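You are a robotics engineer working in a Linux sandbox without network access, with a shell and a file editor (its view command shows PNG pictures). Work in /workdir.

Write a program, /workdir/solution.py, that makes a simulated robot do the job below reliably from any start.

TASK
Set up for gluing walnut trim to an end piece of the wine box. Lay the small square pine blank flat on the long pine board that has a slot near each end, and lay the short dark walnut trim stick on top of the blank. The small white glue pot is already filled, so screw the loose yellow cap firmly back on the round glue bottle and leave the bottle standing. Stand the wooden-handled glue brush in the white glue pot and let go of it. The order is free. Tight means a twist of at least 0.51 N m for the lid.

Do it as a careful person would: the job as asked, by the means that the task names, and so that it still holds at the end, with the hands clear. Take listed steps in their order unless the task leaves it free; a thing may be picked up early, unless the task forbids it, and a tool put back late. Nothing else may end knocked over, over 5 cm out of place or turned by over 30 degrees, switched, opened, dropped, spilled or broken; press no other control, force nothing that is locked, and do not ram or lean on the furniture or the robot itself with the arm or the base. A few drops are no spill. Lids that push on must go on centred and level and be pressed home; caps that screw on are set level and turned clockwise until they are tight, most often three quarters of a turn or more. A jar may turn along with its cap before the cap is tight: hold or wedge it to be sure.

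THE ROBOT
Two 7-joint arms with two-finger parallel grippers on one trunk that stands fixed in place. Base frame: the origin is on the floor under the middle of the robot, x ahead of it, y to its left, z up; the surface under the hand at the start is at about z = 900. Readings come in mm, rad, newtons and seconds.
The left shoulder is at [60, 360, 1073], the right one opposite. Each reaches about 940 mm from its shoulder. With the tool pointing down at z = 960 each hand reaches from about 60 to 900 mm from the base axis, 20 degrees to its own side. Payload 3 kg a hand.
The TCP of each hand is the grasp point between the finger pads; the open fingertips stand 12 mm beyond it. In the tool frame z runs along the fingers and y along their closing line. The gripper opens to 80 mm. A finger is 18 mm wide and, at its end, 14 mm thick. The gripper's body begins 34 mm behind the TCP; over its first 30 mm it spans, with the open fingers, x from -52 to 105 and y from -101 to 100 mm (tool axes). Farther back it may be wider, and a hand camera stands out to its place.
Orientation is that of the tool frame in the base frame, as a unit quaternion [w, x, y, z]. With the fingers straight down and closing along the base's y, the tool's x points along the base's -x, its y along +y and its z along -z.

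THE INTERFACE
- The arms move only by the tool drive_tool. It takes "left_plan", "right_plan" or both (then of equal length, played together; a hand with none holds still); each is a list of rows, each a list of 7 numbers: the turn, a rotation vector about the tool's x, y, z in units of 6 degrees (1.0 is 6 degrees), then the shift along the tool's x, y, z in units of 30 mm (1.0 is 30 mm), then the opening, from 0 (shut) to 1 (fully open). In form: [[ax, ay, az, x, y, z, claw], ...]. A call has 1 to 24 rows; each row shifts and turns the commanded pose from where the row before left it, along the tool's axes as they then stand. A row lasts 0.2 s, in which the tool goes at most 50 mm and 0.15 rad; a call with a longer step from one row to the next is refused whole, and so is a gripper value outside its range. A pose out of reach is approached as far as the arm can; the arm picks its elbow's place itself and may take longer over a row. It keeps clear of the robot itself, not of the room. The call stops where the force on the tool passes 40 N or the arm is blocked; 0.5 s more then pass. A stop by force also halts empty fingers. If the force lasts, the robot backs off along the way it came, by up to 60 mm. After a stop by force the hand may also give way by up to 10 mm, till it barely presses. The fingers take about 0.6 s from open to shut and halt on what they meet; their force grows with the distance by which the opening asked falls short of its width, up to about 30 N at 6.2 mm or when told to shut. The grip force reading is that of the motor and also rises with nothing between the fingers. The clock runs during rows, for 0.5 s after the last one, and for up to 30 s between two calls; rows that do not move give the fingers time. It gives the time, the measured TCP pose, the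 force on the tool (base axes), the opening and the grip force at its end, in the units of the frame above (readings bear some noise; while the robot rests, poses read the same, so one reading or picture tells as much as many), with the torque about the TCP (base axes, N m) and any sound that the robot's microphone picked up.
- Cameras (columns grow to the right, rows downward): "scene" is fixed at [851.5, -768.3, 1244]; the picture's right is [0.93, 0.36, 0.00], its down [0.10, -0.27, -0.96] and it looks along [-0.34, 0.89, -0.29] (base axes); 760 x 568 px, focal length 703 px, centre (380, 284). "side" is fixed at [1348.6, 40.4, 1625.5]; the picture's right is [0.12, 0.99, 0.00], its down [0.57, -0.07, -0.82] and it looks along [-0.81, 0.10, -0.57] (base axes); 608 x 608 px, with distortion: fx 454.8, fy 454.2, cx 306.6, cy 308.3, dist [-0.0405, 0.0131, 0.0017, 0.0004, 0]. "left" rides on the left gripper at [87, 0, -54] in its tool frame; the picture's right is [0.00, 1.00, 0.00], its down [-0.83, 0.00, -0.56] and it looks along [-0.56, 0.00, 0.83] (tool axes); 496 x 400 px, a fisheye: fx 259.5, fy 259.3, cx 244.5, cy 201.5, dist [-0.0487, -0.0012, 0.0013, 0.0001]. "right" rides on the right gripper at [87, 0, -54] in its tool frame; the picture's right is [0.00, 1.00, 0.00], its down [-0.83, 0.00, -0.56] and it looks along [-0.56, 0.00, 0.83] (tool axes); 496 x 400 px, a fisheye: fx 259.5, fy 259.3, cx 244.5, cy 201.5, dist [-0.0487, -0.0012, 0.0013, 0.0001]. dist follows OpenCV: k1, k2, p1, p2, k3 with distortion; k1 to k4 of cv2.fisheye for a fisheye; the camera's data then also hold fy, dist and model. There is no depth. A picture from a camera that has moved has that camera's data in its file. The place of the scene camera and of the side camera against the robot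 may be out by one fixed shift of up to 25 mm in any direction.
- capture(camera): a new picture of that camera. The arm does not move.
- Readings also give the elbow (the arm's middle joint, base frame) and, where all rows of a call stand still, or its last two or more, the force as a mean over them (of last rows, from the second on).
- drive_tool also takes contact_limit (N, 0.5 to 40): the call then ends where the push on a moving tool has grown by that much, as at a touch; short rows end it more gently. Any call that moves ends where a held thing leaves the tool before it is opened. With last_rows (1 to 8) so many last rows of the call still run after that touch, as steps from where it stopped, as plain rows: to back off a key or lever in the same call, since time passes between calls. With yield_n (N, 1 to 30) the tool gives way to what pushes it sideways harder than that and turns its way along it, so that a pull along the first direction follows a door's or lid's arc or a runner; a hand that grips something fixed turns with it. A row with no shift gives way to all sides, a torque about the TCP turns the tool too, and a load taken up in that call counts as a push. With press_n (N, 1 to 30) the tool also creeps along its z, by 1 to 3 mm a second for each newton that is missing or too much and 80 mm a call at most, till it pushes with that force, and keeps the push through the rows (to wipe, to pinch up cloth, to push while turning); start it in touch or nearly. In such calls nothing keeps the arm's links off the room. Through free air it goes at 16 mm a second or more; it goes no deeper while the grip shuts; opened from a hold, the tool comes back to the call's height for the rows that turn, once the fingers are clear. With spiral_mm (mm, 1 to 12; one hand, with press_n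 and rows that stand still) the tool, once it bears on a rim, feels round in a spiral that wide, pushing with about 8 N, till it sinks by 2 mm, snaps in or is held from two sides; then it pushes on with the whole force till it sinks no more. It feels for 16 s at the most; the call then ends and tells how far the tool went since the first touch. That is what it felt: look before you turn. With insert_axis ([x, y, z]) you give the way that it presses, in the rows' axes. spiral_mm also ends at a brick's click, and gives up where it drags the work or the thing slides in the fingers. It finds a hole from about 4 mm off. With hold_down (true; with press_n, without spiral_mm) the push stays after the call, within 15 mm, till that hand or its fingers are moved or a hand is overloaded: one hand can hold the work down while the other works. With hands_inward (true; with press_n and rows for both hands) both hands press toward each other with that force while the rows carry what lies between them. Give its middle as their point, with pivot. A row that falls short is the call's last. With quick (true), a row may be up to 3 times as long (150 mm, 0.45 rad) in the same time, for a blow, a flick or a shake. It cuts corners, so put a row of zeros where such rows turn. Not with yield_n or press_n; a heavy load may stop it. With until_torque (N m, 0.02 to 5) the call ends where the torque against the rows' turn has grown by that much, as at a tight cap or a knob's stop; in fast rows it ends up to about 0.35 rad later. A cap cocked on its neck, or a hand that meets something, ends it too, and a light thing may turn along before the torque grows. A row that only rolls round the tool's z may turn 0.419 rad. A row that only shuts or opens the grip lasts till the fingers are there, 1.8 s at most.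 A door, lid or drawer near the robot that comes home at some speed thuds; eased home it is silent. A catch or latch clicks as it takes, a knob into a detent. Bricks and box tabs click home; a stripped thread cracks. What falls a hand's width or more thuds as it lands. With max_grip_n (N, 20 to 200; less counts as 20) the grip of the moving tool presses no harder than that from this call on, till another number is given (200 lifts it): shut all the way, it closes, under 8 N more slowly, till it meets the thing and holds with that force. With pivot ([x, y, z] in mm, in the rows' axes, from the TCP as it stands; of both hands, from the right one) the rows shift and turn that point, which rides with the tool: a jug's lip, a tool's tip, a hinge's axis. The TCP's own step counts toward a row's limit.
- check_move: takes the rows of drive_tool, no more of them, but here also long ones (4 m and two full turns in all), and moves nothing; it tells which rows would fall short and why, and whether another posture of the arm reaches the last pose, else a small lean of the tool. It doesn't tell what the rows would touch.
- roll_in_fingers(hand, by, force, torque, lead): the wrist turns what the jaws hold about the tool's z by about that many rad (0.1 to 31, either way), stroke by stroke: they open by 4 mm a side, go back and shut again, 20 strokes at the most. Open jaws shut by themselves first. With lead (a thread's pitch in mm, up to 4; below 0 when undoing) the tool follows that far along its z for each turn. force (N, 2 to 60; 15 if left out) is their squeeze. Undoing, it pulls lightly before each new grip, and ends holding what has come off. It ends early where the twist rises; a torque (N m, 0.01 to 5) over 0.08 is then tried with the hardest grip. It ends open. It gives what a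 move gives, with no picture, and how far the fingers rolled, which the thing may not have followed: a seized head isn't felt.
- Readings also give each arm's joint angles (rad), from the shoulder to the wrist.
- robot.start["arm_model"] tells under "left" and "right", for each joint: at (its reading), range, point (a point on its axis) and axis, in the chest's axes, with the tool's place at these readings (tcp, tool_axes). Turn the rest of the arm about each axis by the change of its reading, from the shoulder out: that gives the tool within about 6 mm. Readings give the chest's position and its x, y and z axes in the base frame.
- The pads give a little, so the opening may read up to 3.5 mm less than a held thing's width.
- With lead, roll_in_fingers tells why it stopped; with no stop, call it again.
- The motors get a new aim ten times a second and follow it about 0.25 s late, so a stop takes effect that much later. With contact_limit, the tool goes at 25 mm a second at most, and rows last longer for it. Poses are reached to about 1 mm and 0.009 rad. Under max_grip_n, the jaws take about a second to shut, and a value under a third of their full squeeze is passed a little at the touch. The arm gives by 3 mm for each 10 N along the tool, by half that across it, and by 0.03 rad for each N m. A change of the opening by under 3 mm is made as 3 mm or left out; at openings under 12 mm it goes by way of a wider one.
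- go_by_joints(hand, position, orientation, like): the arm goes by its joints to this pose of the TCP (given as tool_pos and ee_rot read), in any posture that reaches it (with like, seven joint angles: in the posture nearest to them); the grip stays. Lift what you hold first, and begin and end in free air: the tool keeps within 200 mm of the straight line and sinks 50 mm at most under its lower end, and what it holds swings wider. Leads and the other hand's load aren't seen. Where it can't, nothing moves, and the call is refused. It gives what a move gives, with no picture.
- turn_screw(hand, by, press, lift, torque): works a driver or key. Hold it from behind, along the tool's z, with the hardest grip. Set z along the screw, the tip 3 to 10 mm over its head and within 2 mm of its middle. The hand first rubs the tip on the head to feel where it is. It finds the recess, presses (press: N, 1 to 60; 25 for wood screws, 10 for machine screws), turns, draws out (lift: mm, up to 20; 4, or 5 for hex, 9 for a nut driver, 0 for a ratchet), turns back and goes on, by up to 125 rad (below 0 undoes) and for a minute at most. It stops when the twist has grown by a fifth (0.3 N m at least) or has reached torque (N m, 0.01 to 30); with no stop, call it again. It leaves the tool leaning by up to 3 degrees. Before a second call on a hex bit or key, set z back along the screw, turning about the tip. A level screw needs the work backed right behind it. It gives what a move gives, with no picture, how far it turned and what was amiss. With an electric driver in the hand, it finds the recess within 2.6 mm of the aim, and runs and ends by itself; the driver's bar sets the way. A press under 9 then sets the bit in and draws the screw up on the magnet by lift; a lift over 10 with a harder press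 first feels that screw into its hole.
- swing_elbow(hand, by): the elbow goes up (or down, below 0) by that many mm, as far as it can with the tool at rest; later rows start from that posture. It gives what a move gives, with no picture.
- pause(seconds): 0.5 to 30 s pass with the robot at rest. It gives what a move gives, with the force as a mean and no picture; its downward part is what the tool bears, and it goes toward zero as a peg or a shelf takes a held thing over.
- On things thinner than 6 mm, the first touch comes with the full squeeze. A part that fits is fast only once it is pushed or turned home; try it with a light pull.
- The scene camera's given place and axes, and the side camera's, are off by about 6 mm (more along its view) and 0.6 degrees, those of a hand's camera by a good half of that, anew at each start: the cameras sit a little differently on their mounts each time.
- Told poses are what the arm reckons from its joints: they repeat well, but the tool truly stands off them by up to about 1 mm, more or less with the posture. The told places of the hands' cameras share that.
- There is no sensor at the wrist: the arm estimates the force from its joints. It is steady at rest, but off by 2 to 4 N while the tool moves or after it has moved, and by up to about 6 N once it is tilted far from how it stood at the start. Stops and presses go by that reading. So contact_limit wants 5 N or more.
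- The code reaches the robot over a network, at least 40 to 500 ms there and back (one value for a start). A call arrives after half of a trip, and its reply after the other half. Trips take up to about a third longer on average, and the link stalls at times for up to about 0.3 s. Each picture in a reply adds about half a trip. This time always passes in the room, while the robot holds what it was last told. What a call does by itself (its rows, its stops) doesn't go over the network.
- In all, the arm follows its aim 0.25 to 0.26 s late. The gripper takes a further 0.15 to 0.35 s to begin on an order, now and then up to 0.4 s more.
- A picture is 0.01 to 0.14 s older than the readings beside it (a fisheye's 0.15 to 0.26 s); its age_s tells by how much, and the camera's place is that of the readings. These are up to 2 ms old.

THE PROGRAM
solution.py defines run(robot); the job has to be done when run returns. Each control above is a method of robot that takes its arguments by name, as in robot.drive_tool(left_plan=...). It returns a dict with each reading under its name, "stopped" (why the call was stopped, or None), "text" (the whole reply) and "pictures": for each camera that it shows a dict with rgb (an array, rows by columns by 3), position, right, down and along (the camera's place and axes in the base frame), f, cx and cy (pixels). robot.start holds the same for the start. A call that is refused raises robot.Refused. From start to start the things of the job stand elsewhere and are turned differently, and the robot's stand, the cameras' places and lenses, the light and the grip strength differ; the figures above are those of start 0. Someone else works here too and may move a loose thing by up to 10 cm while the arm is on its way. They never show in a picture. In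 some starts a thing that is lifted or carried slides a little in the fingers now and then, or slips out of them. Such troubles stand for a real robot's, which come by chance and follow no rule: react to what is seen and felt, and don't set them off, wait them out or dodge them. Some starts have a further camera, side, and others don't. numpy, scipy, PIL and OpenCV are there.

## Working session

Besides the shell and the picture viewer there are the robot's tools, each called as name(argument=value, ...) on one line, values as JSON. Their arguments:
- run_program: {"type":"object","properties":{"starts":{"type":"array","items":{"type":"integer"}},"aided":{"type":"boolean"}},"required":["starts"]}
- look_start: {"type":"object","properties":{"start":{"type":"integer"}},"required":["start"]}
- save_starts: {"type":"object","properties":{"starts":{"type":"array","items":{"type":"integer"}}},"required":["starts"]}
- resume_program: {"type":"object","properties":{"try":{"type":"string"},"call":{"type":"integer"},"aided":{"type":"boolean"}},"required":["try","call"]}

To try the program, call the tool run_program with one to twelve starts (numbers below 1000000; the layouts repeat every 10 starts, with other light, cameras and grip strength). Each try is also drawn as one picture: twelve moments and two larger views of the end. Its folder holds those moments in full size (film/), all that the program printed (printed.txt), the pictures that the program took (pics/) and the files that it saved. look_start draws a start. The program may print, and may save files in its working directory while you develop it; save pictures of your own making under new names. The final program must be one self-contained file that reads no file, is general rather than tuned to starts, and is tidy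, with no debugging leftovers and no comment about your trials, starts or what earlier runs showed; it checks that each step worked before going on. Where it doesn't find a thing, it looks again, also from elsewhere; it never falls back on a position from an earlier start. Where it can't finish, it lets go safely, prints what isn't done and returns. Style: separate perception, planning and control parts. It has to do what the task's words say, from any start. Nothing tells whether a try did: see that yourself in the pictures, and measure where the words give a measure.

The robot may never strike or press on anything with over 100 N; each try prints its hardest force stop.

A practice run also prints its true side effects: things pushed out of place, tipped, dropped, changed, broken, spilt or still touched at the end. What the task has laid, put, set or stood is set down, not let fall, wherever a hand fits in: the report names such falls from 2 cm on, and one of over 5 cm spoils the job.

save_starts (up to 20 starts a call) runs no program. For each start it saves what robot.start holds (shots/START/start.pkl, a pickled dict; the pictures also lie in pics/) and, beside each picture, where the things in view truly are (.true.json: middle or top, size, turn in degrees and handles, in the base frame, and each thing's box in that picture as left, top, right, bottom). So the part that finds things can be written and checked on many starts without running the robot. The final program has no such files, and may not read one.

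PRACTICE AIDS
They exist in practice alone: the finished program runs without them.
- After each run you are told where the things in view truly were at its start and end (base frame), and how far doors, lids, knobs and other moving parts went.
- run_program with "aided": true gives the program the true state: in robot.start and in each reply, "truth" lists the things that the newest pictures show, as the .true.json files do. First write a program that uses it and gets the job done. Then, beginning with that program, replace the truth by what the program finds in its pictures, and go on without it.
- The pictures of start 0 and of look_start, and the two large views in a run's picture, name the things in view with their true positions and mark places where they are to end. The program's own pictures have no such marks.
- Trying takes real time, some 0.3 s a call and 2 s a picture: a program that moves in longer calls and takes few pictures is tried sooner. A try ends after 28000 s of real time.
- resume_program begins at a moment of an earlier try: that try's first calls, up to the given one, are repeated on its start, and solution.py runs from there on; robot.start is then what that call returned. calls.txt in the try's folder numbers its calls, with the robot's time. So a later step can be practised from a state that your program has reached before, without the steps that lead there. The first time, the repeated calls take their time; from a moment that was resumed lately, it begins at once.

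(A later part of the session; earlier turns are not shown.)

```bash
cd /workdir/dev && cat p5_plan.py p6_ways.py
```

```text
# ---------------------------------------------------------------- planning: free space and motions

HAND_HULL = np.array([[0, 62, -68, 48], [0, -62, -68, 48], [-8, 0, -68, 52], [90, 0, -60, 26],
                      [0, 34, -10, 30], [0, -34, -10, 30]], float)
NO_LOAD = np.zeros((0, 4))
ROOMY = 30.0


class Space:
    """Distances to the bench, to its clutter and to the things of the job."""

    def __init__(self, bench=None, things=()):
        self.bench, self.things = bench, dict(things)
        if bench is not None:
            cells = bench.grid.points(BENCH)
            along = bench.front.local(cells)[..., 1]
            ends = along[bench.bare].min() - 30, along[bench.bare].max() + 30
            self.clutter = np.where((bench.depth(cells) > 25) & (along > ends[0]) & (along < ends[1]), bench.heights, BENCH)
            for thing in self.things.values():
                self.clutter[thing.distance(cells + UP * (thing.foot[2] - BENCH)) < 25] = BENCH
            self.clutter = ndimage.grey_opening(self.clutter * (self.clutter > BENCH + 6), (3, 3))
            levels = np.arange(BENCH + 5, TALLEST + 60, 10.0)
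            self.field = ndimage.distance_transform_edt(self.clutter[..., None] < levels, (5, 5, 10)).astype(np.float32)

    @contextmanager
    def supposing(self, **things):
        """Lets plans be tried as if things stood elsewhere, or were gone."""
        known = self.things
        self.things = {name: thing for name, thing in (known | things).items() if thing is not None}
        try:
            yield
        finally:
            self.things = known

    def to_bench(self, points):
        if self.bench is None:
            return points[..., 2] - TALLEST + ROOMY
        above, before = points[..., 2] - BENCH, -self.bench.depth(points)
        outside = np.hypot(np.maximum(above, 0), np.maximum(before, 0))
        return np.minimum(outside + np.minimum(np.maximum(above, before), 0), points[..., 2] - 745)

    def to_clutter(self, points):
        if self.bench is None:
            return np.full(points.shape[:-1], np.inf)
        index = np.moveaxis(self.bench.grid.index(points), -1, 0)
        level = (points[..., 2] - BENCH - 5) / 10
        above = np.maximum(level - self.field.shape[2] + 1, 0) * 10
        return ndimage.map_coordinates(self.field, [*index, level], order=1, mode="nearest") - 5 + above

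    def room(self, points, radii, touching=()):
        """The least gap between balls and anything that stands on the bench."""
        gaps = self.to_clutter(points)
        for name, thing in self.things.items():
            if name not in touching:
                gaps = np.minimum(gaps, thing.distance(points))
        return (gaps - radii).min(-1)


@dataclass(frozen=True)
class Balls:
    """An obstacle of rows (x, y, z, radius)."""
    rows: np.ndarray

    def distance(self, points):
        return (np.linalg.norm(points[..., None, :] - self.rows[:, :3], axis=-1) - self.rows[:, 3]).min(-1)


@dataclass(frozen=True)
class Stop:
    """A pose that the tool goes to in a straight line, with this opening, this load and these contacts allowed."""
    pose: Pose
    opening: float = 80.0
    touching: tuple = ()
    load: np.ndarray = field(default_factory=lambda: NO_LOAD)


@dataclass(frozen=True)
class Plan:
    """One way of doing a step. `draft` gives its named stops from the things' places as then known, or None."""
    hand: str
    draft: partial
    cost: float = 0.0
    stops: dict = None
    postures: dict = None

    def __getitem__(self, name):
        return self.stops[name].pose


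def placed(balls, places, axes):
    return balls[:, :3] @ axes.transpose(0, 2, 1) + places[:, None]


def stacked(poses):
    return np.array([pose.p for pose in poses]), np.array([pose.R for pose in poses])


class Planner:
    """Tries plans against the arms' reach and the space, and finds routes between postures."""

    def __init__(self, arms):
        self.arms, self.space = arms, Space()
        self.random = np.random.default_rng(0)

    def scatter(self, hand, posture, count, spread=1.0):
        arm = self.arms[hand]
        noise = self.random.normal(size=(count, 7)) * [0.6, 0.4, 0.6, 0.4, 1.3, 0.6, 1.5] * spread
        return np.clip(posture + noise, arm.low + 0.15, arm.high - 0.15)

    def body(self, hand, posture):
        """The whole arm as balls."""
        arm = self.arms[hand]
        frames = arm.frames(posture[None])
        centres = np.vstack([arm.link_centres(*frames)[0], placed(HAND_HULL, *arm.tools(*frames))[0]])
        return np.column_stack([centres, np.concatenate([arm.balls[:, 3], HAND_HULL[:, 3]])])

    def tool_room(self, places, axes, stop):
        """For each pose, the gap of the hand and its load to the things, and the hand's gap to the bench."""
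        hand = hand_balls(stop.opening)
        balls = np.vstack([hand, stop.load])
        points = placed(balls, places, axes)
        to_bench = (self.space.to_bench(points[:, :len(hand)]) - hand[:, 3]).min(1)
        return self.space.room(points, balls[:, 3], stop.touching), to_bench

    def arm_room(self, hand, postures, others):
        """For each posture, the gap of the arm to the space, to its own base and to the balls `others`."""
        arm = self.arms[hand]
        frames = arm.frames(postures)
        centres, radii = arm.link_centres(*frames), arm.balls[:, 3]
        upper, lower, wrist = arm.links >= 2, arm.links >= 3, arm.links >= 5
        room = np.minimum(self.space.room(centres[:, upper], radii[upper]),
                          (self.space.to_bench(centres[:, lower]) - radii[lower]).min(1))
        hull = placed(HAND_HULL, *arm.tools(*frames))

        def apart(mine, theirs, their_radii):
            points = np.hstack([centres[:, mine], hull])
            gaps = np.linalg.norm(points[:, :, None] - theirs[..., None, :, :], axis=-1) - their_radii
            return (gaps.min(2) - np.concatenate([radii[mine], HAND_HULL[:, 3]])).min(1)

        others = np.vstack([others, STAND])
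        room = np.minimum(room, apart(lower, others[:, :3], others[:, 3]) - 10)
        return np.minimum(room, apart(wrist, centres[:, ~lower], radii[~lower]) - 10)

    def trace(self, plan, leeway):
        """The plan's poses, the index of each stop among them and the hand's least gap; None if it collides."""
        stops = list(plan.stops.values())
        poses, marks, least = [], [], np.inf
        for before, stop in zip([None] + stops, stops):
            leg = before.pose.line_to(stop.pose, 30, 12) if before else [stop.pose]
            room, to_bench = self.tool_room(*stacked(poses[-1:] + leg), stop)
            if min(room.min(), to_bench.min()) < -leeway:
                return None
            poses, least = poses + leg, min(least, room.min())
            marks.append(len(poses) - 1)
        return poses, marks, least

    def follow(self, hand, traced, posture, others, anew, leeway):
        """The traced plans that the arm can follow, each with its best postures."""
        arm, count = self.arms[hand], 14 if anew else 1
        length = max(len(poses) for _, poses, *_ in traced)
        tracks = [stacked(poses + poses[-1:] * (length - len(poses))) for _, poses, *_ in traced]
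        places, axes = (np.array(part) for part in zip(*tracks))
        owner = np.repeat(np.arange(len(traced)), count)
        seeds = np.vstack([posture, self.scatter(hand, arm.at, count - 1)])
        ways = np.tile(seeds, (len(traced), 1))[:, None]
        rooms = np.array([least for *_, least in traced])[owner]
        for step in range(length):
            fresh = anew and step == 0
            now, error = arm.solve(places[owner, step], axes[owner, step], ways[:, -1], 40 if fresh else 4, fresh)
            good = (error < 3) & (arm.slack(now) > 0.15 - leeway / 40) & (fresh | (np.abs(now - ways[:, -1]).max(1) < 0.6))
            room = self.arm_room(hand, now[good], others) - 12 + 3 * leeway if good.any() else np.zeros(0)
            rooms[good] = np.minimum(rooms[good], room)
            good &= rooms > -leeway
            owner, rooms, ways = owner[good], rooms[good], np.hstack([ways, now[:, None]])[good]
            if not good.any():
                return []
        costs = (0.25 * np.abs(ways[:, 1] - posture).max(1) + 4 * np.maximum(0.4 - arm.slack(ways[:, 1:]).min(1), 0)
                 + 2 * np.maximum(1 - rooms / ROOMY, 0) ** 2)
        plans = []
        for index in np.unique(owner):
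            plan, _, marks, _ = traced[index]
            best = np.flatnonzero(owner == index)[costs[owner == index].argmin()]
            plans.append(replace(plan, cost=plan.cost + costs[best], postures=dict(zip(plan.stops, ways[best, 1:][marks]))))
        return plans

    def feasible(self, plans, postures, bodies, anew):
        """Yields the plans that work, the better ones first.

        With `anew` the arm may first change its posture; without, the plan is under way and gets some leeway."""
        def near(plan):
            shoulder = self.arms[plan.hand].shoulder
            return all(np.linalg.norm(stop.pose.backed(207).p - shoulder) < 810 for stop in plan.stops.values())

        leeway = 0.0 if anew else 3.0
        drafts = (replace(plan, stops=plan.draft()) for plan in sorted(plans, key=lambda plan: plan.cost))
        traces = ((plan, self.trace(plan, leeway)) for plan in drafts if plan.stops and near(plan))
        traced = ((plan, *trace) for plan, trace in traces if trace)
        while batch := list(itertools.islice(traced, 32)):
            good = []
            for hand in HANDS:
                own = [entry for entry in batch if entry[0].hand == hand]
                good += self.follow(hand, own, postures[hand], bodies[other(hand)], anew, leeway) if own else []
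            yield from sorted(good, key=lambda plan: plan.cost)

    def route(self, hand, start, goal, stop, others):
        """Postures to pass on the way from start to goal, keeping well clear of everything."""
        arm = self.arms[hand]

        def gaps(postures):
            room, to_bench = self.tool_room(*arm.tools(*arm.frames(postures)), replace(stop, touching=()))
            return np.minimum(np.minimum(room, to_bench), self.arm_room(hand, postures, others))

        ends = gaps(np.array([start, goal]))

        def clear(a, b):
            line = np.linspace(a, b, int(np.abs(b - a).max() / 0.09) + 2)
            allowed = [gap - 3 + 60 * np.abs(line - end).max(1) for gap, end in zip(ends, (start, goal))]
            return (gaps(line) > np.minimum(np.minimum(*allowed), ROOMY + 10)).all()

        if clear(start, goal):
            return [goal]
        shares = self.random.random((300, 1))
        vias = self.scatter(hand, start + shares * (goal - start) - [0, 0.25, 0, 0, 0, 0, 0], 300, 0.7)
        vias = sorted(vias[gaps(vias) > 2 * ROOMY], key=lambda via: np.linalg.norm(via - start) + np.linalg.norm(via - goal))
        outward, inward = [], []
        for via in vias[:80]:
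            out, back = clear(start, via), clear(via, goal)
            if out and back:
                return [via, goal]
            outward, inward = outward + [via] * int(out), inward + [via] * int(back)
        for first, second in itertools.product(outward[:10], inward[:10]):
            if clear(first, second):
                return [first, second, goal]
        return None
# ---------------------------------------------------------------- planning: the ways of doing each step

ENTRY = 1160.0
CAP_GRIP, CAP_SEAT = 17.0, 154.5
STROKE = 110.0
OVERHANG, BITE = 27.0, 18.0
SIDEWAYS = np.array([0.0, 1.0, 0.0])


def eye_over(point, yaw, tilt=0.0, distance=0.0):
    """The tool's pose whose camera looks at a point from a distance, `tilt` away from straight down towards `yaw`."""
    pose = Pose.down(np.zeros(3), yaw, 34 - tilt)
    camera = pose @ CAMERA
    return pose.shifted(point - camera.p - camera.R[:, 2] * distance)


def pitched(point, yaw, pitch):
    """A frame whose x points towards `yaw` and dips by `pitch`."""
    return Pose(np.asarray(point, float), turn(UP, yaw) @ turn(SIDEWAYS, pitch))


def load_of(thing, tool):
    """A thing as points in the frame of the tool that holds it."""
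    length, width, height = thing.size
    if thing.name in ROUND:
        skin = [heading(angle) * length / 2 + UP * z for angle in range(0, 360, 30)
                for z in np.linspace(0, height, int(height / 25) + 2)]
    else:
        skin = box_skin([-length / 2, -width / 2, 0], [length / 2, width / 2, height], 20)
    return with_radius(tool.local(thing.frame.carry(skin)), 0)


@dataclass(frozen=True)
class Grip:
    """How the fingers come down on a thing, in the thing's frame."""
    yaw: float
    lean: float
    opening: float
    along: float = 0.0
    cost: float = 0.0

    def pose(self, thing):
        lowest = 2 + 12 * np.cos(np.radians(self.lean)) + 9 * abs(np.sin(np.radians(self.lean)))
        height = {"cap": CAP_GRIP, "bottle": 161.0, "capped bottle": 166.0}.get(thing.name, lowest)
        return Pose.down(thing.frame.carry([self.along, 0, height]), thing.yaw + self.yaw, self.lean)


def grips(name, leans=(0, -18, 18, -30, 30)):
    if name in ROUND:
        return [Grip(yaw, lean, 60, 0, abs(lean) / 25) for yaw in range(0, 360, 30) for lean in leans]
    return [Grip(yaw, lean, WIDTHS[name] + play, along, abs(lean) / 25 + abs(along) / 25 + (22 - play) / 20)
            for yaw in (0, 180) for lean in leans for play in (22, 11) for along in (0, -25, 25)]


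BRUSH_GRIPS = [Grip(yaw, lean, WIDTHS["brush"] + play, along, cost + (22 - play) / 20 + (along + 62) / 25)
               for yaw, lean, cost in ((180, 30, 0), (0, -22, 0), (180, 15, 0.3), (0, -10, 0.3), (180, 0, 0.6))
               for play in (22, 11) for along in (-62, -35)]
CARRIES = [(rise, bulge, rise / 100 + abs(bulge) / 200)
           for rise, bulge in ((14, 0), (50, 0), (14, 130), (14, -130), (110, 0), (50, 180), (50, -180), (190, 0))]


def midway(start, end, bulge, height):
    across = np.cross(UP, end - start)
    return at_height((start + end) / 2 + bulge * across / (np.linalg.norm(across) + 1e-6), height)


class Ways:
    """Lists the plans for each step; the planner picks among them."""

    def __init__(self, planner):
        self.planner = planner

    @property
    def things(self):
        return self.planner.space.things

    def entry(self, hand, pose, height=ENTRY):
        """A stop in free air over a pose, drawn in towards the shoulder if it is far out."""
        outward = at_height(pose.p - self.planner.arms[hand].shoulder, 0)
        inward = unit(outward) * max(0, np.linalg.norm(outward) - 620) * 0.5
        return Stop(Pose(at_height(pose.p - inward, max(height, pose.p[2] + 20)), pose.R))

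    @staticmethod
    def surveys(hand, eye, yaw):
        return [Plan(hand, partial(dict, eye=Stop(eye_over(eye, yaw + swing, tilt))), abs(swing) / 60 + tilt / 30)
                for swing in range(-135, 181, 45) for tilt in (0, 15)]

    @staticmethod
    def looks(point, yaw):
        """Ways to look at a point from free air, best towards `yaw`."""
        return [Plan(hand, partial(dict, eye=Stop(eye_over(point, yaw + swing, tilt, 330 / np.cos(np.radians(tilt))))),
                     abs(swing) / 40 + abs(tilt - 22) / 25)
                for hand in HANDS for swing in range(-150, 181, 30) for tilt in (22, 8, 36)]

    def dips(self, hand, point, yaw):
        """Ways to bring the hand low over a point for a picture."""
        poses = {(swing, height): Pose.down(point + UP * height, yaw + swing) for swing in range(-60, 61, 30) for height in (100, 170)}
        return [Plan(hand, partial(dict, entry=self.entry(hand, pose), low=Stop(pose)), abs(swing) / 60 + height / 100)
                for (swing, height), pose in poses.items()]

    def picking(self, hand, name, grip):
        pose = grip.pose(self.things[name])
        hover = pose.backed(75).shifted(-pose.R[:, 0] * (45 if name in ROUND else 0))
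        return {"entry": self.entry(hand, hover), "hover": Stop(hover),
                "above": Stop(pose.backed(30), grip.opening, (name,)), "grip": Stop(pose, grip.opening, (name,))}

    def moving(self, hand, name, grip, place, rise, bulge):
        """Picks a thing up and sets it down as `place()` tells."""
        stops = self.picking(hand, name, grip)
        thing, goal, pose = self.things[name], place(), stops["grip"].pose
        in_thing = thing.frame.inverse() @ pose
        held = partial(Stop, opening=WIDTHS[thing.name], touching=(name,), load=load_of(thing, pose))
        height = max(thing.foot[2], goal.foot[2]) + rise
        via = pitched(midway(thing.foot, goal.foot, bulge, height), thing.yaw + wrap(goal.yaw - thing.yaw) / 2, 0)
        down = goal.frame @ in_thing
        resting = (name, *supports(self.things, goal))
        return stops | {"lift": held(pose.raised(height - thing.foot[2]), touching=(name, *supports(self.things, thing))),
                        "via": held(via @ in_thing),
                        "over": held(down.raised(height - goal.foot[2])),
                        "set": held(down, touching=resting),
                        "away": Stop(down.backed(50), grip.opening, resting)}

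    def moves(self, name, places):
        """Ways to bring a thing to one of the places, each given as (function, cost)."""
        upright = 3 if name == "bottle" else 1
        return [Plan(hand, partial(self.moving, hand, name, grip, place, rise, bulge), grip.cost + cost + detour * upright)
                for hand in HANDS for grip in grips(name) for place, cost in places for rise, bulge, detour in CARRIES]

    def spare_places(self, name, count=7):
        """Roomy places on the bench for a thing that has to be moved first, those that both arms reach first."""
        space, thing = self.planner.space, self.things[name]
        spots = space.bench.grid.points(BENCH + 8)[::6, ::6].reshape(-1, 3)
        with space.supposing(**{name: None}):
            room = np.minimum(space.room(spots[:, None], 0), space.bench.depth(spots) + 20) - thing.size[0] / 2
            from_bottle = self.things["bottle"].distance(spots) if "bottle" in self.things else np.inf
        reach = np.array([np.linalg.norm((spots - arm.shoulder)[:, :2], axis=1) for arm in self.planner.arms.values()])
        costs = (np.maximum(reach.max(0) - 620, 0) / 100 + np.maximum(400 - reach.min(0), 0) / 100
                 + np.maximum(90 - room, 0) / 40 + np.maximum(170 - from_bottle, 0) / 40
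                 + np.linalg.norm(spots - thing.foot, axis=1) / 400)
        costs[(room < 25) | (space.bench.depth(spots) < 55)] = np.inf
        for _ in range(count):
            if np.isfinite(costs.min()):
                spot = spots[costs.argmin()]
                costs[np.linalg.norm(spots - spot, axis=1) < 90] = np.inf
                yield replace(thing, foot=at_height(spot, BENCH))

    def trim_layings(self):
        def on_blank(yaw):
            return Thing("trim", self.things["blank"].top, self.things["blank"].yaw + yaw)

        swing = self.things["blank"].yaw - self.things["trim"].yaw
        return self.moves("trim", [(partial(on_blank, yaw), abs(wrap(swing + yaw)) / 200 + yaw % 90 / 100)
                                   for yaw in range(0, 360, 45)])

    def standing(self, hand, grip, facing, rise, bulge):
        """Picks the brush up by its handle and stands it on its bristles, its upper side towards `facing`."""
        stops = self.picking(hand, "brush", grip)
        brush, pot, pose = self.things["brush"], self.things["pot"], stops["grip"].pose
        tip = brush.frame @ Pose(brush.size * [0.5, 0, 0.5], np.eye(3))
        in_tip = tip.inverse() @ pose
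        held = partial(Stop, opening=WIDTHS["brush"], touching=("brush",), load=load_of(brush, pose))
        near = pot.top + UP * 18 + heading(facing) * 70
        start, swing = tip.p + UP * rise, wrap(facing - brush.yaw)
        via = midway(start, near, bulge, max(start[2], near[2] - 15))
        down = pitched(pot.foot + UP * POT_FLOOR, facing, 90) @ in_tip
        return stops | {"lift": held(pose.raised(rise), touching=("brush", *supports(self.things, brush))),
                        "turning": held(pitched((start + via) / 2, brush.yaw + swing / 2, 15) @ in_tip),
                        "turned": held(pitched(via, facing, 45) @ in_tip),
                        "tipped": held(pitched((via + near) / 2, facing, 80) @ in_tip),
                        "near": held(pitched(near, facing, 90) @ in_tip),
                        "over": held(down.raised(near[2] - pot.foot[2] - POT_FLOOR)),
                        "set": held(down, touching=("brush", "pot")),
                        "away": Stop(down.backed(60), 44, ("brush",))}

    def brush_standings(self):
        outward = {hand: bearing(self.things["pot"].foot - self.planner.arms[hand].shoulder) for hand in HANDS}
        return [Plan(hand, partial(self.standing, hand, grip, facing, rise + 10, bulge),
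                     grip.cost + detour + abs(wrap(facing - self.things["brush"].yaw)) / 300)
                for hand in HANDS for grip in BRUSH_GRIPS for facing in range(0, 360, 20) for rise, bulge, detour in CARRIES
                if abs(wrap(facing - outward[hand])) > 50]

    def holding(self, hand, yaw, height):
        """Takes the bottle round its body from the side, the camera uppermost."""
        pose = Pose.facing(self.things["bottle"].foot + UP * height, heading(yaw), UP).backed(3)
        hover = pose.backed(60).raised(190 - height)
        return {"entry": self.entry(hand, hover.backed(20), 1200), "hover": Stop(hover),
                "front": Stop(pose.backed(45), 80, ("bottle",)), "grip": Stop(pose, 80, ("bottle",))}

    def bottle_holdings(self):
        return [Plan(hand, partial(self.holding, hand, yaw, height), (height - 78) / 20)
                for hand in HANDS for yaw in range(0, 360, 15) for height in (78, 87)]

    def seating(self, yaw, load=NO_LOAD):
        """Seats the cap with the tool towards `yaw` and gives it one stroke."""
        seat = Pose.down(self.things["bottle"].foot + UP * (CAP_SEAT + CAP_GRIP), yaw)
        close = partial(Stop, opening=WIDTHS["cap"], touching=("cap", "bottle", "holder"))
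        return {"near": Stop(seat.raised(52).shifted(-seat.R[:, 0] * 50), WIDTHS["cap"], ("cap",), load),
                "over": close(seat.raised(24)), "seat": close(seat), "wound": close(seat.swung(UP, -STROKE))}

    def cap_seatings(self, hand):
        return [Plan(hand, partial(self.seating, yaw)) for yaw in range(0, 360, 45)]

    def capping(self, hand, grip, yaw):
        stops = self.picking(hand, "cap", grip)
        cap, pose = self.things["cap"], stops["grip"].pose
        seating = self.seating(yaw, load_of(cap, pose))
        lifted = replace(seating["near"], pose=Pose(at_height(pose.p, seating["near"].pose.p[2]), pose.R))
        return stops | {"lift": replace(lifted, touching=("cap", *supports(self.things, cap)))} | seating

    def cappings(self, hand):
        return [Plan(hand, partial(self.capping, hand, grip, grip.yaw + swing), abs(swing) / 150)
                for grip in grips("cap", (0,)) for swing in range(-135, 136, 45)]

    def dragging(self, hand, goal, yaw, bulge):
        """Slides the blank to a place with two fingertips pressed on it."""
        blank = self.things["blank"]
        inward = self.planner.space.bench.front.R[:, 0]
        end = Pose.down(goal.top + UP * 12 + inward * 7, yaw)
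        in_blank = goal.frame.inverse() @ end
        start = blank.frame @ in_blank
        via = pitched(midway(blank.foot, goal.foot, 0, blank.foot[2]) + inward * bulge,
                      blank.yaw + wrap(goal.yaw - blank.yaw) / 2, 0)
        pressed = partial(Stop, opening=44, touching=("blank",) + supports(self.things, goal), load=load_of(blank, start))
        return {"entry": self.entry(hand, start.raised(100)), "hover": Stop(start.raised(100)),
                "above": Stop(start.raised(25), 44), "touch": pressed(start), "via": pressed(via @ in_blank),
                "end": pressed(end), "away": Stop(end.raised(100), 44, ("blank",))}

    def blank_drags(self, goal):
        return [Plan(hand, partial(self.dragging, hand, goal, goal.yaw + yaw, bulge), bulge / 100)
                for hand in HANDS for yaw in range(0, 360, 30) for bulge in (0, 60, 130)]

    def edge_places(self):
        """Places with the blank jutting over the bench's front edge: (blank, the side that juts out, cost)."""
        blank, front = self.things["blank"], self.planner.space.bench.front
        for shift, skew, side in itertools.product(range(-400, 401, 40), (0, -15, 15, -30, 30), range(4)):
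            yaw = bearing(front.R[:, 0]) + skew
            swing = wrap(yaw - 90 * side - blank.yaw)
            middle = front.carry([-OVERHANG + abs(skew) / 15, front.local(blank.foot)[1] + shift, 0])
            place = Thing("blank", middle + heading(yaw) * blank.size[side % 2] / 2, blank.yaw + swing)
            if abs(swing) <= 55:
                yield place, side, abs(shift) / 200 + abs(swing) / 90 + abs(skew) / 25

    def taking(self, hand, blank, side, roll):
        """Takes the blank by its faces on the side that juts out."""
        inward = heading(blank.yaw + 90 * side)
        middle = (blank.foot + blank.top) / 2
        pose = Pose.facing(middle + inward * (BITE - 12 - blank.size[side % 2] / 2), inward, roll * np.cross(UP, inward))
        if blank.foot[2] > BENCH + 2 or self.planner.space.bench.depth(pose.carry([[-9, 0, 12], [9, 0, 12]])).max() > -2:
            return None
        hover = pose.backed(70).raised(110)
        return {"entry": self.entry(hand, hover, 1200), "hover": Stop(hover),
                "front": Stop(pose.backed(45), 48, ("blank",)), "grip": Stop(pose, 48, ("blank",)),
                "lift": Stop(pose.raised(8), WIDTHS["blank"], ("blank",), load_of(blank, pose))}

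    def edge_takings(self):
        return [Plan(hand, partial(self.taking, hand, place, side, roll), cost)
                for place, side, cost in self.edge_places() for hand in HANDS for roll in (1, -1)]

    def laying(self, hand, side, roll, quarter, rise, bulge):
        """Takes the blank, stands its far edge on the board and lets it down on the lower finger."""
        blank, board = self.things["blank"], self.things["board"]
        stops = self.taking(hand, blank, side, roll)
        if stops is None:
            return None
        yaw, length = blank.yaw + 90 * side, blank.size[side % 2]
        edge = pitched(blank.foot + heading(yaw) * length / 2, yaw, 0)
        in_edge = edge.inverse() @ stops["grip"].pose
        facing = board.yaw + 90 * quarter
        rest = board.top + heading(facing) * (length / 2 - 3)
        height = board.top[2] + rise
        carried = {"tipping": (edge.p + UP * 12, yaw, 22), "tipped": (at_height(edge.p, height), yaw, 45),
                   "via": (midway(edge.p, rest, bulge, height), yaw + wrap(facing - yaw) / 2, 45),
                   "over": (at_height(rest, height), facing, 45)}
        stops |= {name: replace(stops["lift"], pose=pitched(*each) @ in_edge) for name, each in carried.items()}
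        down = pitched(rest + UP * 0.5, facing, 42) @ in_edge
        stops["set"] = replace(stops["lift"], pose=down, touching=("blank", "board"))
        slopes = 42 - np.degrees(np.arcsin((80 - WIDTHS["blank"]) / 2 / length)), np.degrees(np.arcsin(22 / length))
        ledge, low_ledge = (pitched(rest, facing, slope).carry([-length, 0, 0]) for slope in slopes)
        steep = down.swung(np.cross(UP, heading(facing)), 20, ledge)
        low = steep.shifted(low_ledge - ledge)
        out = low.shifted(-heading(facing) * 22)
        opened = {"steep": steep, "low": low, "out": out, "away": out.backed(50)}
        return stops | {name: Stop(each, 80, ("blank", "board")) for name, each in opened.items()}

    def blank_layings(self, hands=HANDS, sides=range(4), rolls=(1, -1)):
        blank, board = self.things["blank"], self.things["board"]
        swings = {(side, quarter): abs(wrap(board.yaw + 90 * (quarter - side) - blank.yaw)) for side in sides for quarter in range(4)}
        return [Plan(hand, partial(self.laying, hand, side, roll, quarter, rise, bulge), 1.5 * detour + swing / 200)
                for hand in hands for (side, quarter), swing in swings.items() if swing < 140
                for roll in rolls for rise, bulge, detour in CARRIES]
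```

```bash
cd /workdir/dev && cat p1_view.py p2_bench.py
```

```text
# ---------------------------------------------------------------- perception: cameras

CAMERA = Pose.facing([87.0, 0.0, -54.0], [-0.559, 0.0, 0.829], np.array([0.0, 1.0, 0.0]))


def corners(low, high):
    return np.array(list(itertools.product(*zip(low, high))), float)


@dataclass(frozen=True)
class Grid:
    """Level square cells; an array on the grid is indexed [x, y]."""
    origin: np.ndarray
    cell: float
    shape: tuple

    @staticmethod
    def between(low, high, cell):
        low = np.floor(np.asarray(low[:2]) / cell) * cell
        return Grid(low, cell, tuple(np.ceil((np.asarray(high[:2]) - low) / cell).astype(int) + 1))

    @staticmethod
    def around(point, radius, cell):
        return Grid.between(np.asarray(point[:2]) - radius, np.asarray(point[:2]) + radius, cell)

    def points(self, z):
        xy = np.moveaxis(np.indices(self.shape, np.float32), 0, -1) * self.cell + self.origin.astype(np.float32)
        return np.dstack([xy, np.full(self.shape, z, np.float32)])

    def point(self, index, z=BENCH):
        return at_height(self.origin + np.asarray(index) * self.cell, z)

    def index(self, points):
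        return (np.asarray(points)[..., :2] - self.origin) / self.cell

    def read(self, array, points, outside=0.0):
        index = np.moveaxis(self.index(points), -1, 0)
        return ndimage.map_coordinates(array, index, order=0, cval=outside)


LIGHT, PINE, WALNUT, YELLOW, ORANGE, GREY = range(6)


def ramp(values, start, end):
    return np.clip((values - start) / (end - start), 0, 1)


def colour_cues(rgb, clear):
    """Brightness and the likeness to five colours, all judged against the bench's wood in the same picture."""
    red, green, blue = np.moveaxis(np.log(cv2.GaussianBlur(rgb, None, 0.6) + 6), -1, 0)
    light, warmth, redness = (red + green) / 2, red - blue, red - green
    wood = clear & (warmth > 0.14) & (warmth < 0.5) & (light > 4.8)
    wood = wood if wood.sum() > 500 else clear
    light, warmth, redness = (plane - np.median(plane[wood]) for plane in (light, warmth, redness))
    return np.array([light,
                     light + 2 * warmth - redness,
                     ramp(-light, 0.15, 0.6) * ramp(redness, -0.01, 0.06),
                     ramp(warmth - 2.5 * redness, 0.1, 0.45),
                     ramp(warmth, 0.08, 0.33) * ramp(redness, 0.02, 0.08) * ramp(light, -0.7, -0.4),
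                     ramp(-warmth, 0.03, 0.2) * ramp(light, -0.7, -0.45)])


class View:
    """One picture of a hand's fisheye camera. `mounts` holds each camera's offset from its told place."""

    def __init__(self, hand, picture, opening, mounts):
        self.hand, self.mounts = hand, mounts
        axes = np.column_stack([picture["right"], picture["down"], picture["along"]])
        self.told = Pose(np.array(picture["position"], float), Rotation.from_matrix(axes).as_matrix())
        self.focal = np.array([picture["f"], picture["fy"]], np.float32)
        self.middle = np.array([picture["cx"], picture["cy"]], np.float32)
        self.lens = np.array(picture["dist"], float)
        self.rgb = np.asarray(picture["rgb"], np.float32)
        self.clear = self.unhidden(opening)
        self.cues = colour_cues(self.rgb, self.clear > 0)

    @property
    def pose(self):
        return self.told @ self.mounts[self.hand]

    def image_of(self, local):
        radius = np.hypot(local[..., 0], local[..., 1]) + 1e-6
        angle = np.arctan2(radius, local[..., 2])
        bent = angle * np.polyval([*self.lens[::-1], 1.0], np.minimum(angle, 1.5) ** 2)
        return (local[..., :2] * (bent / radius)[..., None] * self.focal + self.middle).astype(np.float32)

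    def project(self, points):
        return self.image_of(self.pose.local(points))

    def unhidden(self, opening):
        """The pixels inside the lens's circle that the gripper does not cover."""
        mask = np.zeros(self.rgb.shape[:2], np.uint8)
        cv2.circle(mask, tuple(int(v) for v in self.middle), int(1.02 * self.focal[0]), 1, -1)
        half = opening / 2
        for side in (np.array([1, 1, 1]), np.array([1, -1, 1])):
            tip = corners([-9, half, -10], [9, half + 16, 12]) * side
            root = corners([-10, half + 8, -36], [12, half + 31, -20]) * side
            for part in (tip, np.vstack([tip[::2], root])):
                cv2.fillConvexPoly(mask, cv2.convexHull(self.image_of(CAMERA.local(part)).astype(np.int32)), 0)
        body = self.image_of(CAMERA.local([[15, y, -34] for y in range(-120, 121, 10)]))
        cv2.fillPoly(mask, [np.vstack([body, [[2000, 2000], [-2000, 2000]]]).astype(np.int32)], 0)
        return cv2.erode(mask, cv2.getStructuringElement(cv2.MORPH_ELLIPSE, (21, 21)))

    def hide(self, points):
        """Leaves out the pixels covered by a body with these outer points."""
        hull = cv2.convexHull(self.project(points).astype(np.int32))
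        cv2.fillConvexPoly(self.clear, hull, 0)
        cv2.polylines(self.clear, [hull], True, 0, 12)

    def sample(self, points, cue=None):
        """The colours, or one cue, at these points in space, and whether they are seen."""
        pixels = self.project(points)
        flat = pixels.reshape(-1, pixels.shape[-2], 2)
        values = cv2.remap(self.rgb if cue is None else self.cues[cue], flat, None, cv2.INTER_LINEAR)
        seen = cv2.remap(self.clear, flat, None, cv2.INTER_NEAREST) > 0
        return values.reshape(pixels.shape[:-1] + values.shape[2:]), seen.reshape(pixels.shape[:-1])


def grain(view, grid, fine=2.0, coarse=9.0):
    """The view laid on the bench's plane with only its local pattern left, and where it is seen."""
    rgb, seen = view.sample(grid.points(BENCH))
    weight = seen.astype(np.float32)
    light = np.log(rgb.mean(2) + 8) * weight

    def blurred(image, width):
        sigma = width / grid.cell
        return cv2.GaussianBlur(image, None, sigma) / (cv2.GaussianBlur(weight, None, sigma) + 1e-4)

    pattern = (blurred(light, fine) - blurred(light, coarse)) * weight
    return pattern / np.sqrt(blurred(pattern ** 2, coarse) + 0.006 ** 2), seen


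def shared_marks(first, second, patterns):
    """Pairs of places on the bench's plane at which two views show the same mark."""
    (grid_a, image_a, seen_a), (grid_b, image_b, seen_b) = patterns[first], patterns[second]
    half, slack, pairs = 14, 12, []
    for i, j in itertools.product(*(range(half, n - half, 20) for n in grid_a.shape)):
        k, l = np.round(grid_b.index(grid_a.point((i, j)))).astype(int)
        patch = np.s_[i - half:i + half + 1, j - half:j + half + 1]
        field_ = np.s_[k - half - slack:k + half + slack + 1, l - half - slack:l + half + slack + 1]
        if min(k, l) < half + slack or k + half + slack >= grid_b.shape[0] or l + half + slack >= grid_b.shape[1]:
            continue
        if not (seen_a[patch].all() and seen_b[field_].all()):
            continue
        score = cv2.matchTemplate(image_b[field_], image_a[patch], cv2.TM_CCOEFF_NORMED)
        m, n = np.unravel_index(score.argmax(), score.shape)
        if score[m, n] < 0.65 or not (0 < m < 2 * slack and 0 < n < 2 * slack):
            continue
        slopes = np.gradient(score[m - 1:m + 2, n - 1:n + 2])
        bend = -np.array([[*(np.diff(score[m - 1:m + 2, n], 2)), np.gradient(slopes[0], axis=1)[1, 1]],
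                          [np.gradient(slopes[0], axis=1)[1, 1], *(np.diff(score[m, n - 1:n + 2], 2))]])
        if np.linalg.eigvalsh(bend)[0] > 0.03:
            peak = np.array([m, n]) - slack + np.linalg.solve(bend, [slopes[0][1, 1], slopes[1][1, 1]])
            pairs.append((grid_a.point((i, j)), grid_b.point(np.array([k, l]) + peak)))
    return pairs


def calibrate(views, mounts):
    """Sets each camera's offset on its mount so that all views agree on the bench's grain."""
    patterns = []
    for view in views:
        grid = Grid.around(view.pose.p, 380, 2.0)
        patterns.append((grid, *grain(view, grid)))
    sights = []
    for pair in itertools.combinations(range(len(views)), 2):
        if np.linalg.norm(views[pair[0]].pose.p - views[pair[1]].pose.p) < 520:
            marks = shared_marks(*pair, patterns)
            if marks:
                sights.append([(views[n], views[n].pose.local(places)) for n, places in zip(pair, zip(*marks))])

    def offsets(numbers):
        return {hand: Pose(part[:3], Rotation.from_rotvec(part[3:] / 500).as_matrix())
                for hand, part in zip(HANDS, numbers.reshape(2, 6))}

    def misfit(numbers):
        trial = offsets(numbers)

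        def landing(view, rays):
            pose = view.told @ trial[view.hand]
            rays = rays @ pose.R.T
            return pose.p[:2] + rays[:, :2] * (BENCH - pose.p[2]) / rays[:, 2:]

        return np.concatenate([(landing(*a) - landing(*b)).ravel() for a, b in sights] + [numbers / 5])

    numbers = np.zeros(12)
    for scale in (4.0, 1.5, 0.6):
        numbers = optimize.least_squares(misfit, numbers, loss="cauchy", f_scale=scale).x
    mounts.update(offsets(numbers))
# ---------------------------------------------------------------- perception: the bench and its clutter

SURVEY_HEIGHT = 1340.0
TALLEST = 1225.0


def plane_warp(grid, eye, z, to_grid, to_eye):
    """The map between the cells in which two eyes, looking at the bench's plane, see a point at height z."""
    near = (eye[2] - z) / (eye[2] - BENCH)
    far = (to_eye[2] - BENCH) / (to_eye[2] - z)
    start = to_eye[:2] + (eye[:2] + (grid.origin - eye[:2]) * near - to_eye[:2]) * far
    scale, (row, column) = near * far * grid.cell / to_grid.cell, to_grid.index(start)
    return np.array([[scale, 0, column], [0, scale, row]])


def warped(image, warp, grid, border=0.0, flags=cv2.INTER_LINEAR):
    return cv2.warpAffine(image, warp, grid.shape[::-1], flags=flags | cv2.WARP_INVERSE_MAP, borderValue=border)


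def surface_heights(views):
    """Plane-sweep stereo: for each view, the greatest height at which each ray may meet a surface (NaN if unsure),
    and whether that height is the only one that fits."""
    eyes = [view.pose.p for view in views]
    grids = [Grid.around(eye, 440, 3.0) for eye in eyes]
    patterns = [grain(view, grid, 2.2, 10.0)[0] for view, grid in zip(views, grids)]
    levels = SURVEY_HEIGHT - 1 / (1 / (SURVEY_HEIGHT - BENCH) + 2.6e-5 * np.arange(-3, 80))
    results = []
    for eye, grid, pattern in zip(eyes, grids, patterns):
        gaps = np.linalg.norm(np.array(eyes) - eye, axis=1)
        partners = [n for n in np.argsort(gaps) if 60 < gaps[n] < 430][:7]
        scores = np.zeros((len(levels), *grid.shape), np.float32)
        for level, z in enumerate(levels):
            top = [np.zeros(grid.shape, np.float32) for _ in range(3)]
            for n in partners:
                partner = warped(patterns[n], plane_warp(grid, eye, z, grids[n], eyes[n]), grid)
                score = np.minimum(cv2.blur(pattern * partner, (11, 11)), 1.0)
                for rank in range(3):
                    top[rank], score = np.maximum(top[rank], score), np.minimum(top[rank], score)
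            scores[level] = sum(top) / 3 + 0.08 * (abs(z - BENCH) < 1)
        best, likeliest = scores.max(0), levels[scores.argmax(0)]
        highest = levels[::-1][(scores[::-1] > 0.75 * best).argmax(0)]
        sure = highest < likeliest + 10
        height = np.where(sure, likeliest, highest).astype(np.float32)
        height[(best < 0.42) | (height < BENCH - 7)] = np.nan
        results.append((eye, grid, height, np.where(sure, height, np.nan).astype(np.float32)))
    return results


@dataclass(frozen=True)
class Bench:
    """`front` lies on the front edge with x inward; `bare` and `heights` tell what stands in each cell."""
    front: Pose
    grid: Grid
    bare: np.ndarray
    heights: np.ndarray

    def depth(self, points):
        return (np.asarray(points) - self.front.p) @ self.front.R[:, 0]

    def whole(self, cell):
        top = self.grid.points(BENCH)[self.bare]
        return Grid.between(top.min(0) - 40, top.max(0) + 40, cell)


def front_edge(views, top):
    """The straight side of the bench's top that faces the robot, from points on the top."""
    def support(inward):
        depths = top @ heading(inward)
        nearest = np.percentile(depths, 0.3)
        return (depths < nearest + 25).sum() * (nearest > 0)

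    inward = max(range(-120, 121), key=support)
    frame = Pose(at_height(heading(inward) * np.percentile(top @ heading(inward), 0.3), BENCH), turn(UP, inward))
    reach = frame.local(top)
    along = np.arange(*np.percentile(reach[reach[:, 0] < 40, 1], [2, 98]), 8.0)
    across = np.arange(-30.0, 70.0)
    lines = frame.carry(np.dstack([*np.meshgrid(across, along), np.zeros((len(along), len(across)))]))
    found = []
    for view in views:
        rgb, seen = view.sample(lines)
        step = ndimage.gaussian_filter1d(rgb[..., 0] * 2 - rgb[..., 2], 1.5, axis=1, order=1)
        good = seen.all(1) & (np.linalg.norm((lines[:, 0] - view.pose.p)[:, :2], axis=1) < 380)
        found += zip(along[good], across[step.argmax(1)[good]])
    along, across = np.array(found).T
    line = [0.0, np.median(across)]
    for scale in (5.0, 1.0):
        line = optimize.least_squares(lambda k: np.polyval(k, along) - across, line, loss="cauchy", f_scale=scale).x
    return frame @ Pose(np.array([line[1], 0.0, 0.0]), turn(UP, -np.degrees(np.arctan(line[0]))))


def map_bench(views):
    """Carves away the space that rays pass through on their way to a surface; what is left may be solid."""
    surfaces = surface_heights(views)
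    eyes = np.array([eye for eye, *_ in surfaces])
    grid = Grid.between(eyes.min(0) - 400, eyes.max(0) + 400, 5.0)
    levels = np.arange(BENCH + 6, 1140, 6.0)
    passed, met = np.zeros((2, len(levels), *grid.shape), np.uint8)
    for eye, own_grid, *maps in surfaces:
        for level, z in enumerate(levels):
            warp = plane_warp(grid, UP * 1e9, z, own_grid, eye)
            highest, sure = (warped(heights, warp, grid, np.nan, cv2.INTER_NEAREST) for heights in maps)
            passed[level] += highest < z - 2
            met[level] += np.abs(sure - z) < 5
    free = passed >= 2
    heights = np.where(free.any(0), levels[free.argmax(0)] - 6, TALLEST)
    solid = (met >= 2) & (met > passed)
    heights = np.maximum(heights, (solid * levels[:, None, None]).max(0))
    parts, _ = ndimage.label(ndimage.binary_opening((heights == BENCH) & (passed[0] >= 2), iterations=2))
    if not parts.any():
        raise Trouble("the bench is not in sight")
    bare = parts == np.bincount(parts.ravel())[1:].argmax() + 1
    front = front_edge(views, grid.points(BENCH)[bare])
    return Bench(front, grid, bare & (front.local(grid.points(BENCH))[..., 0] > 0), heights)
```

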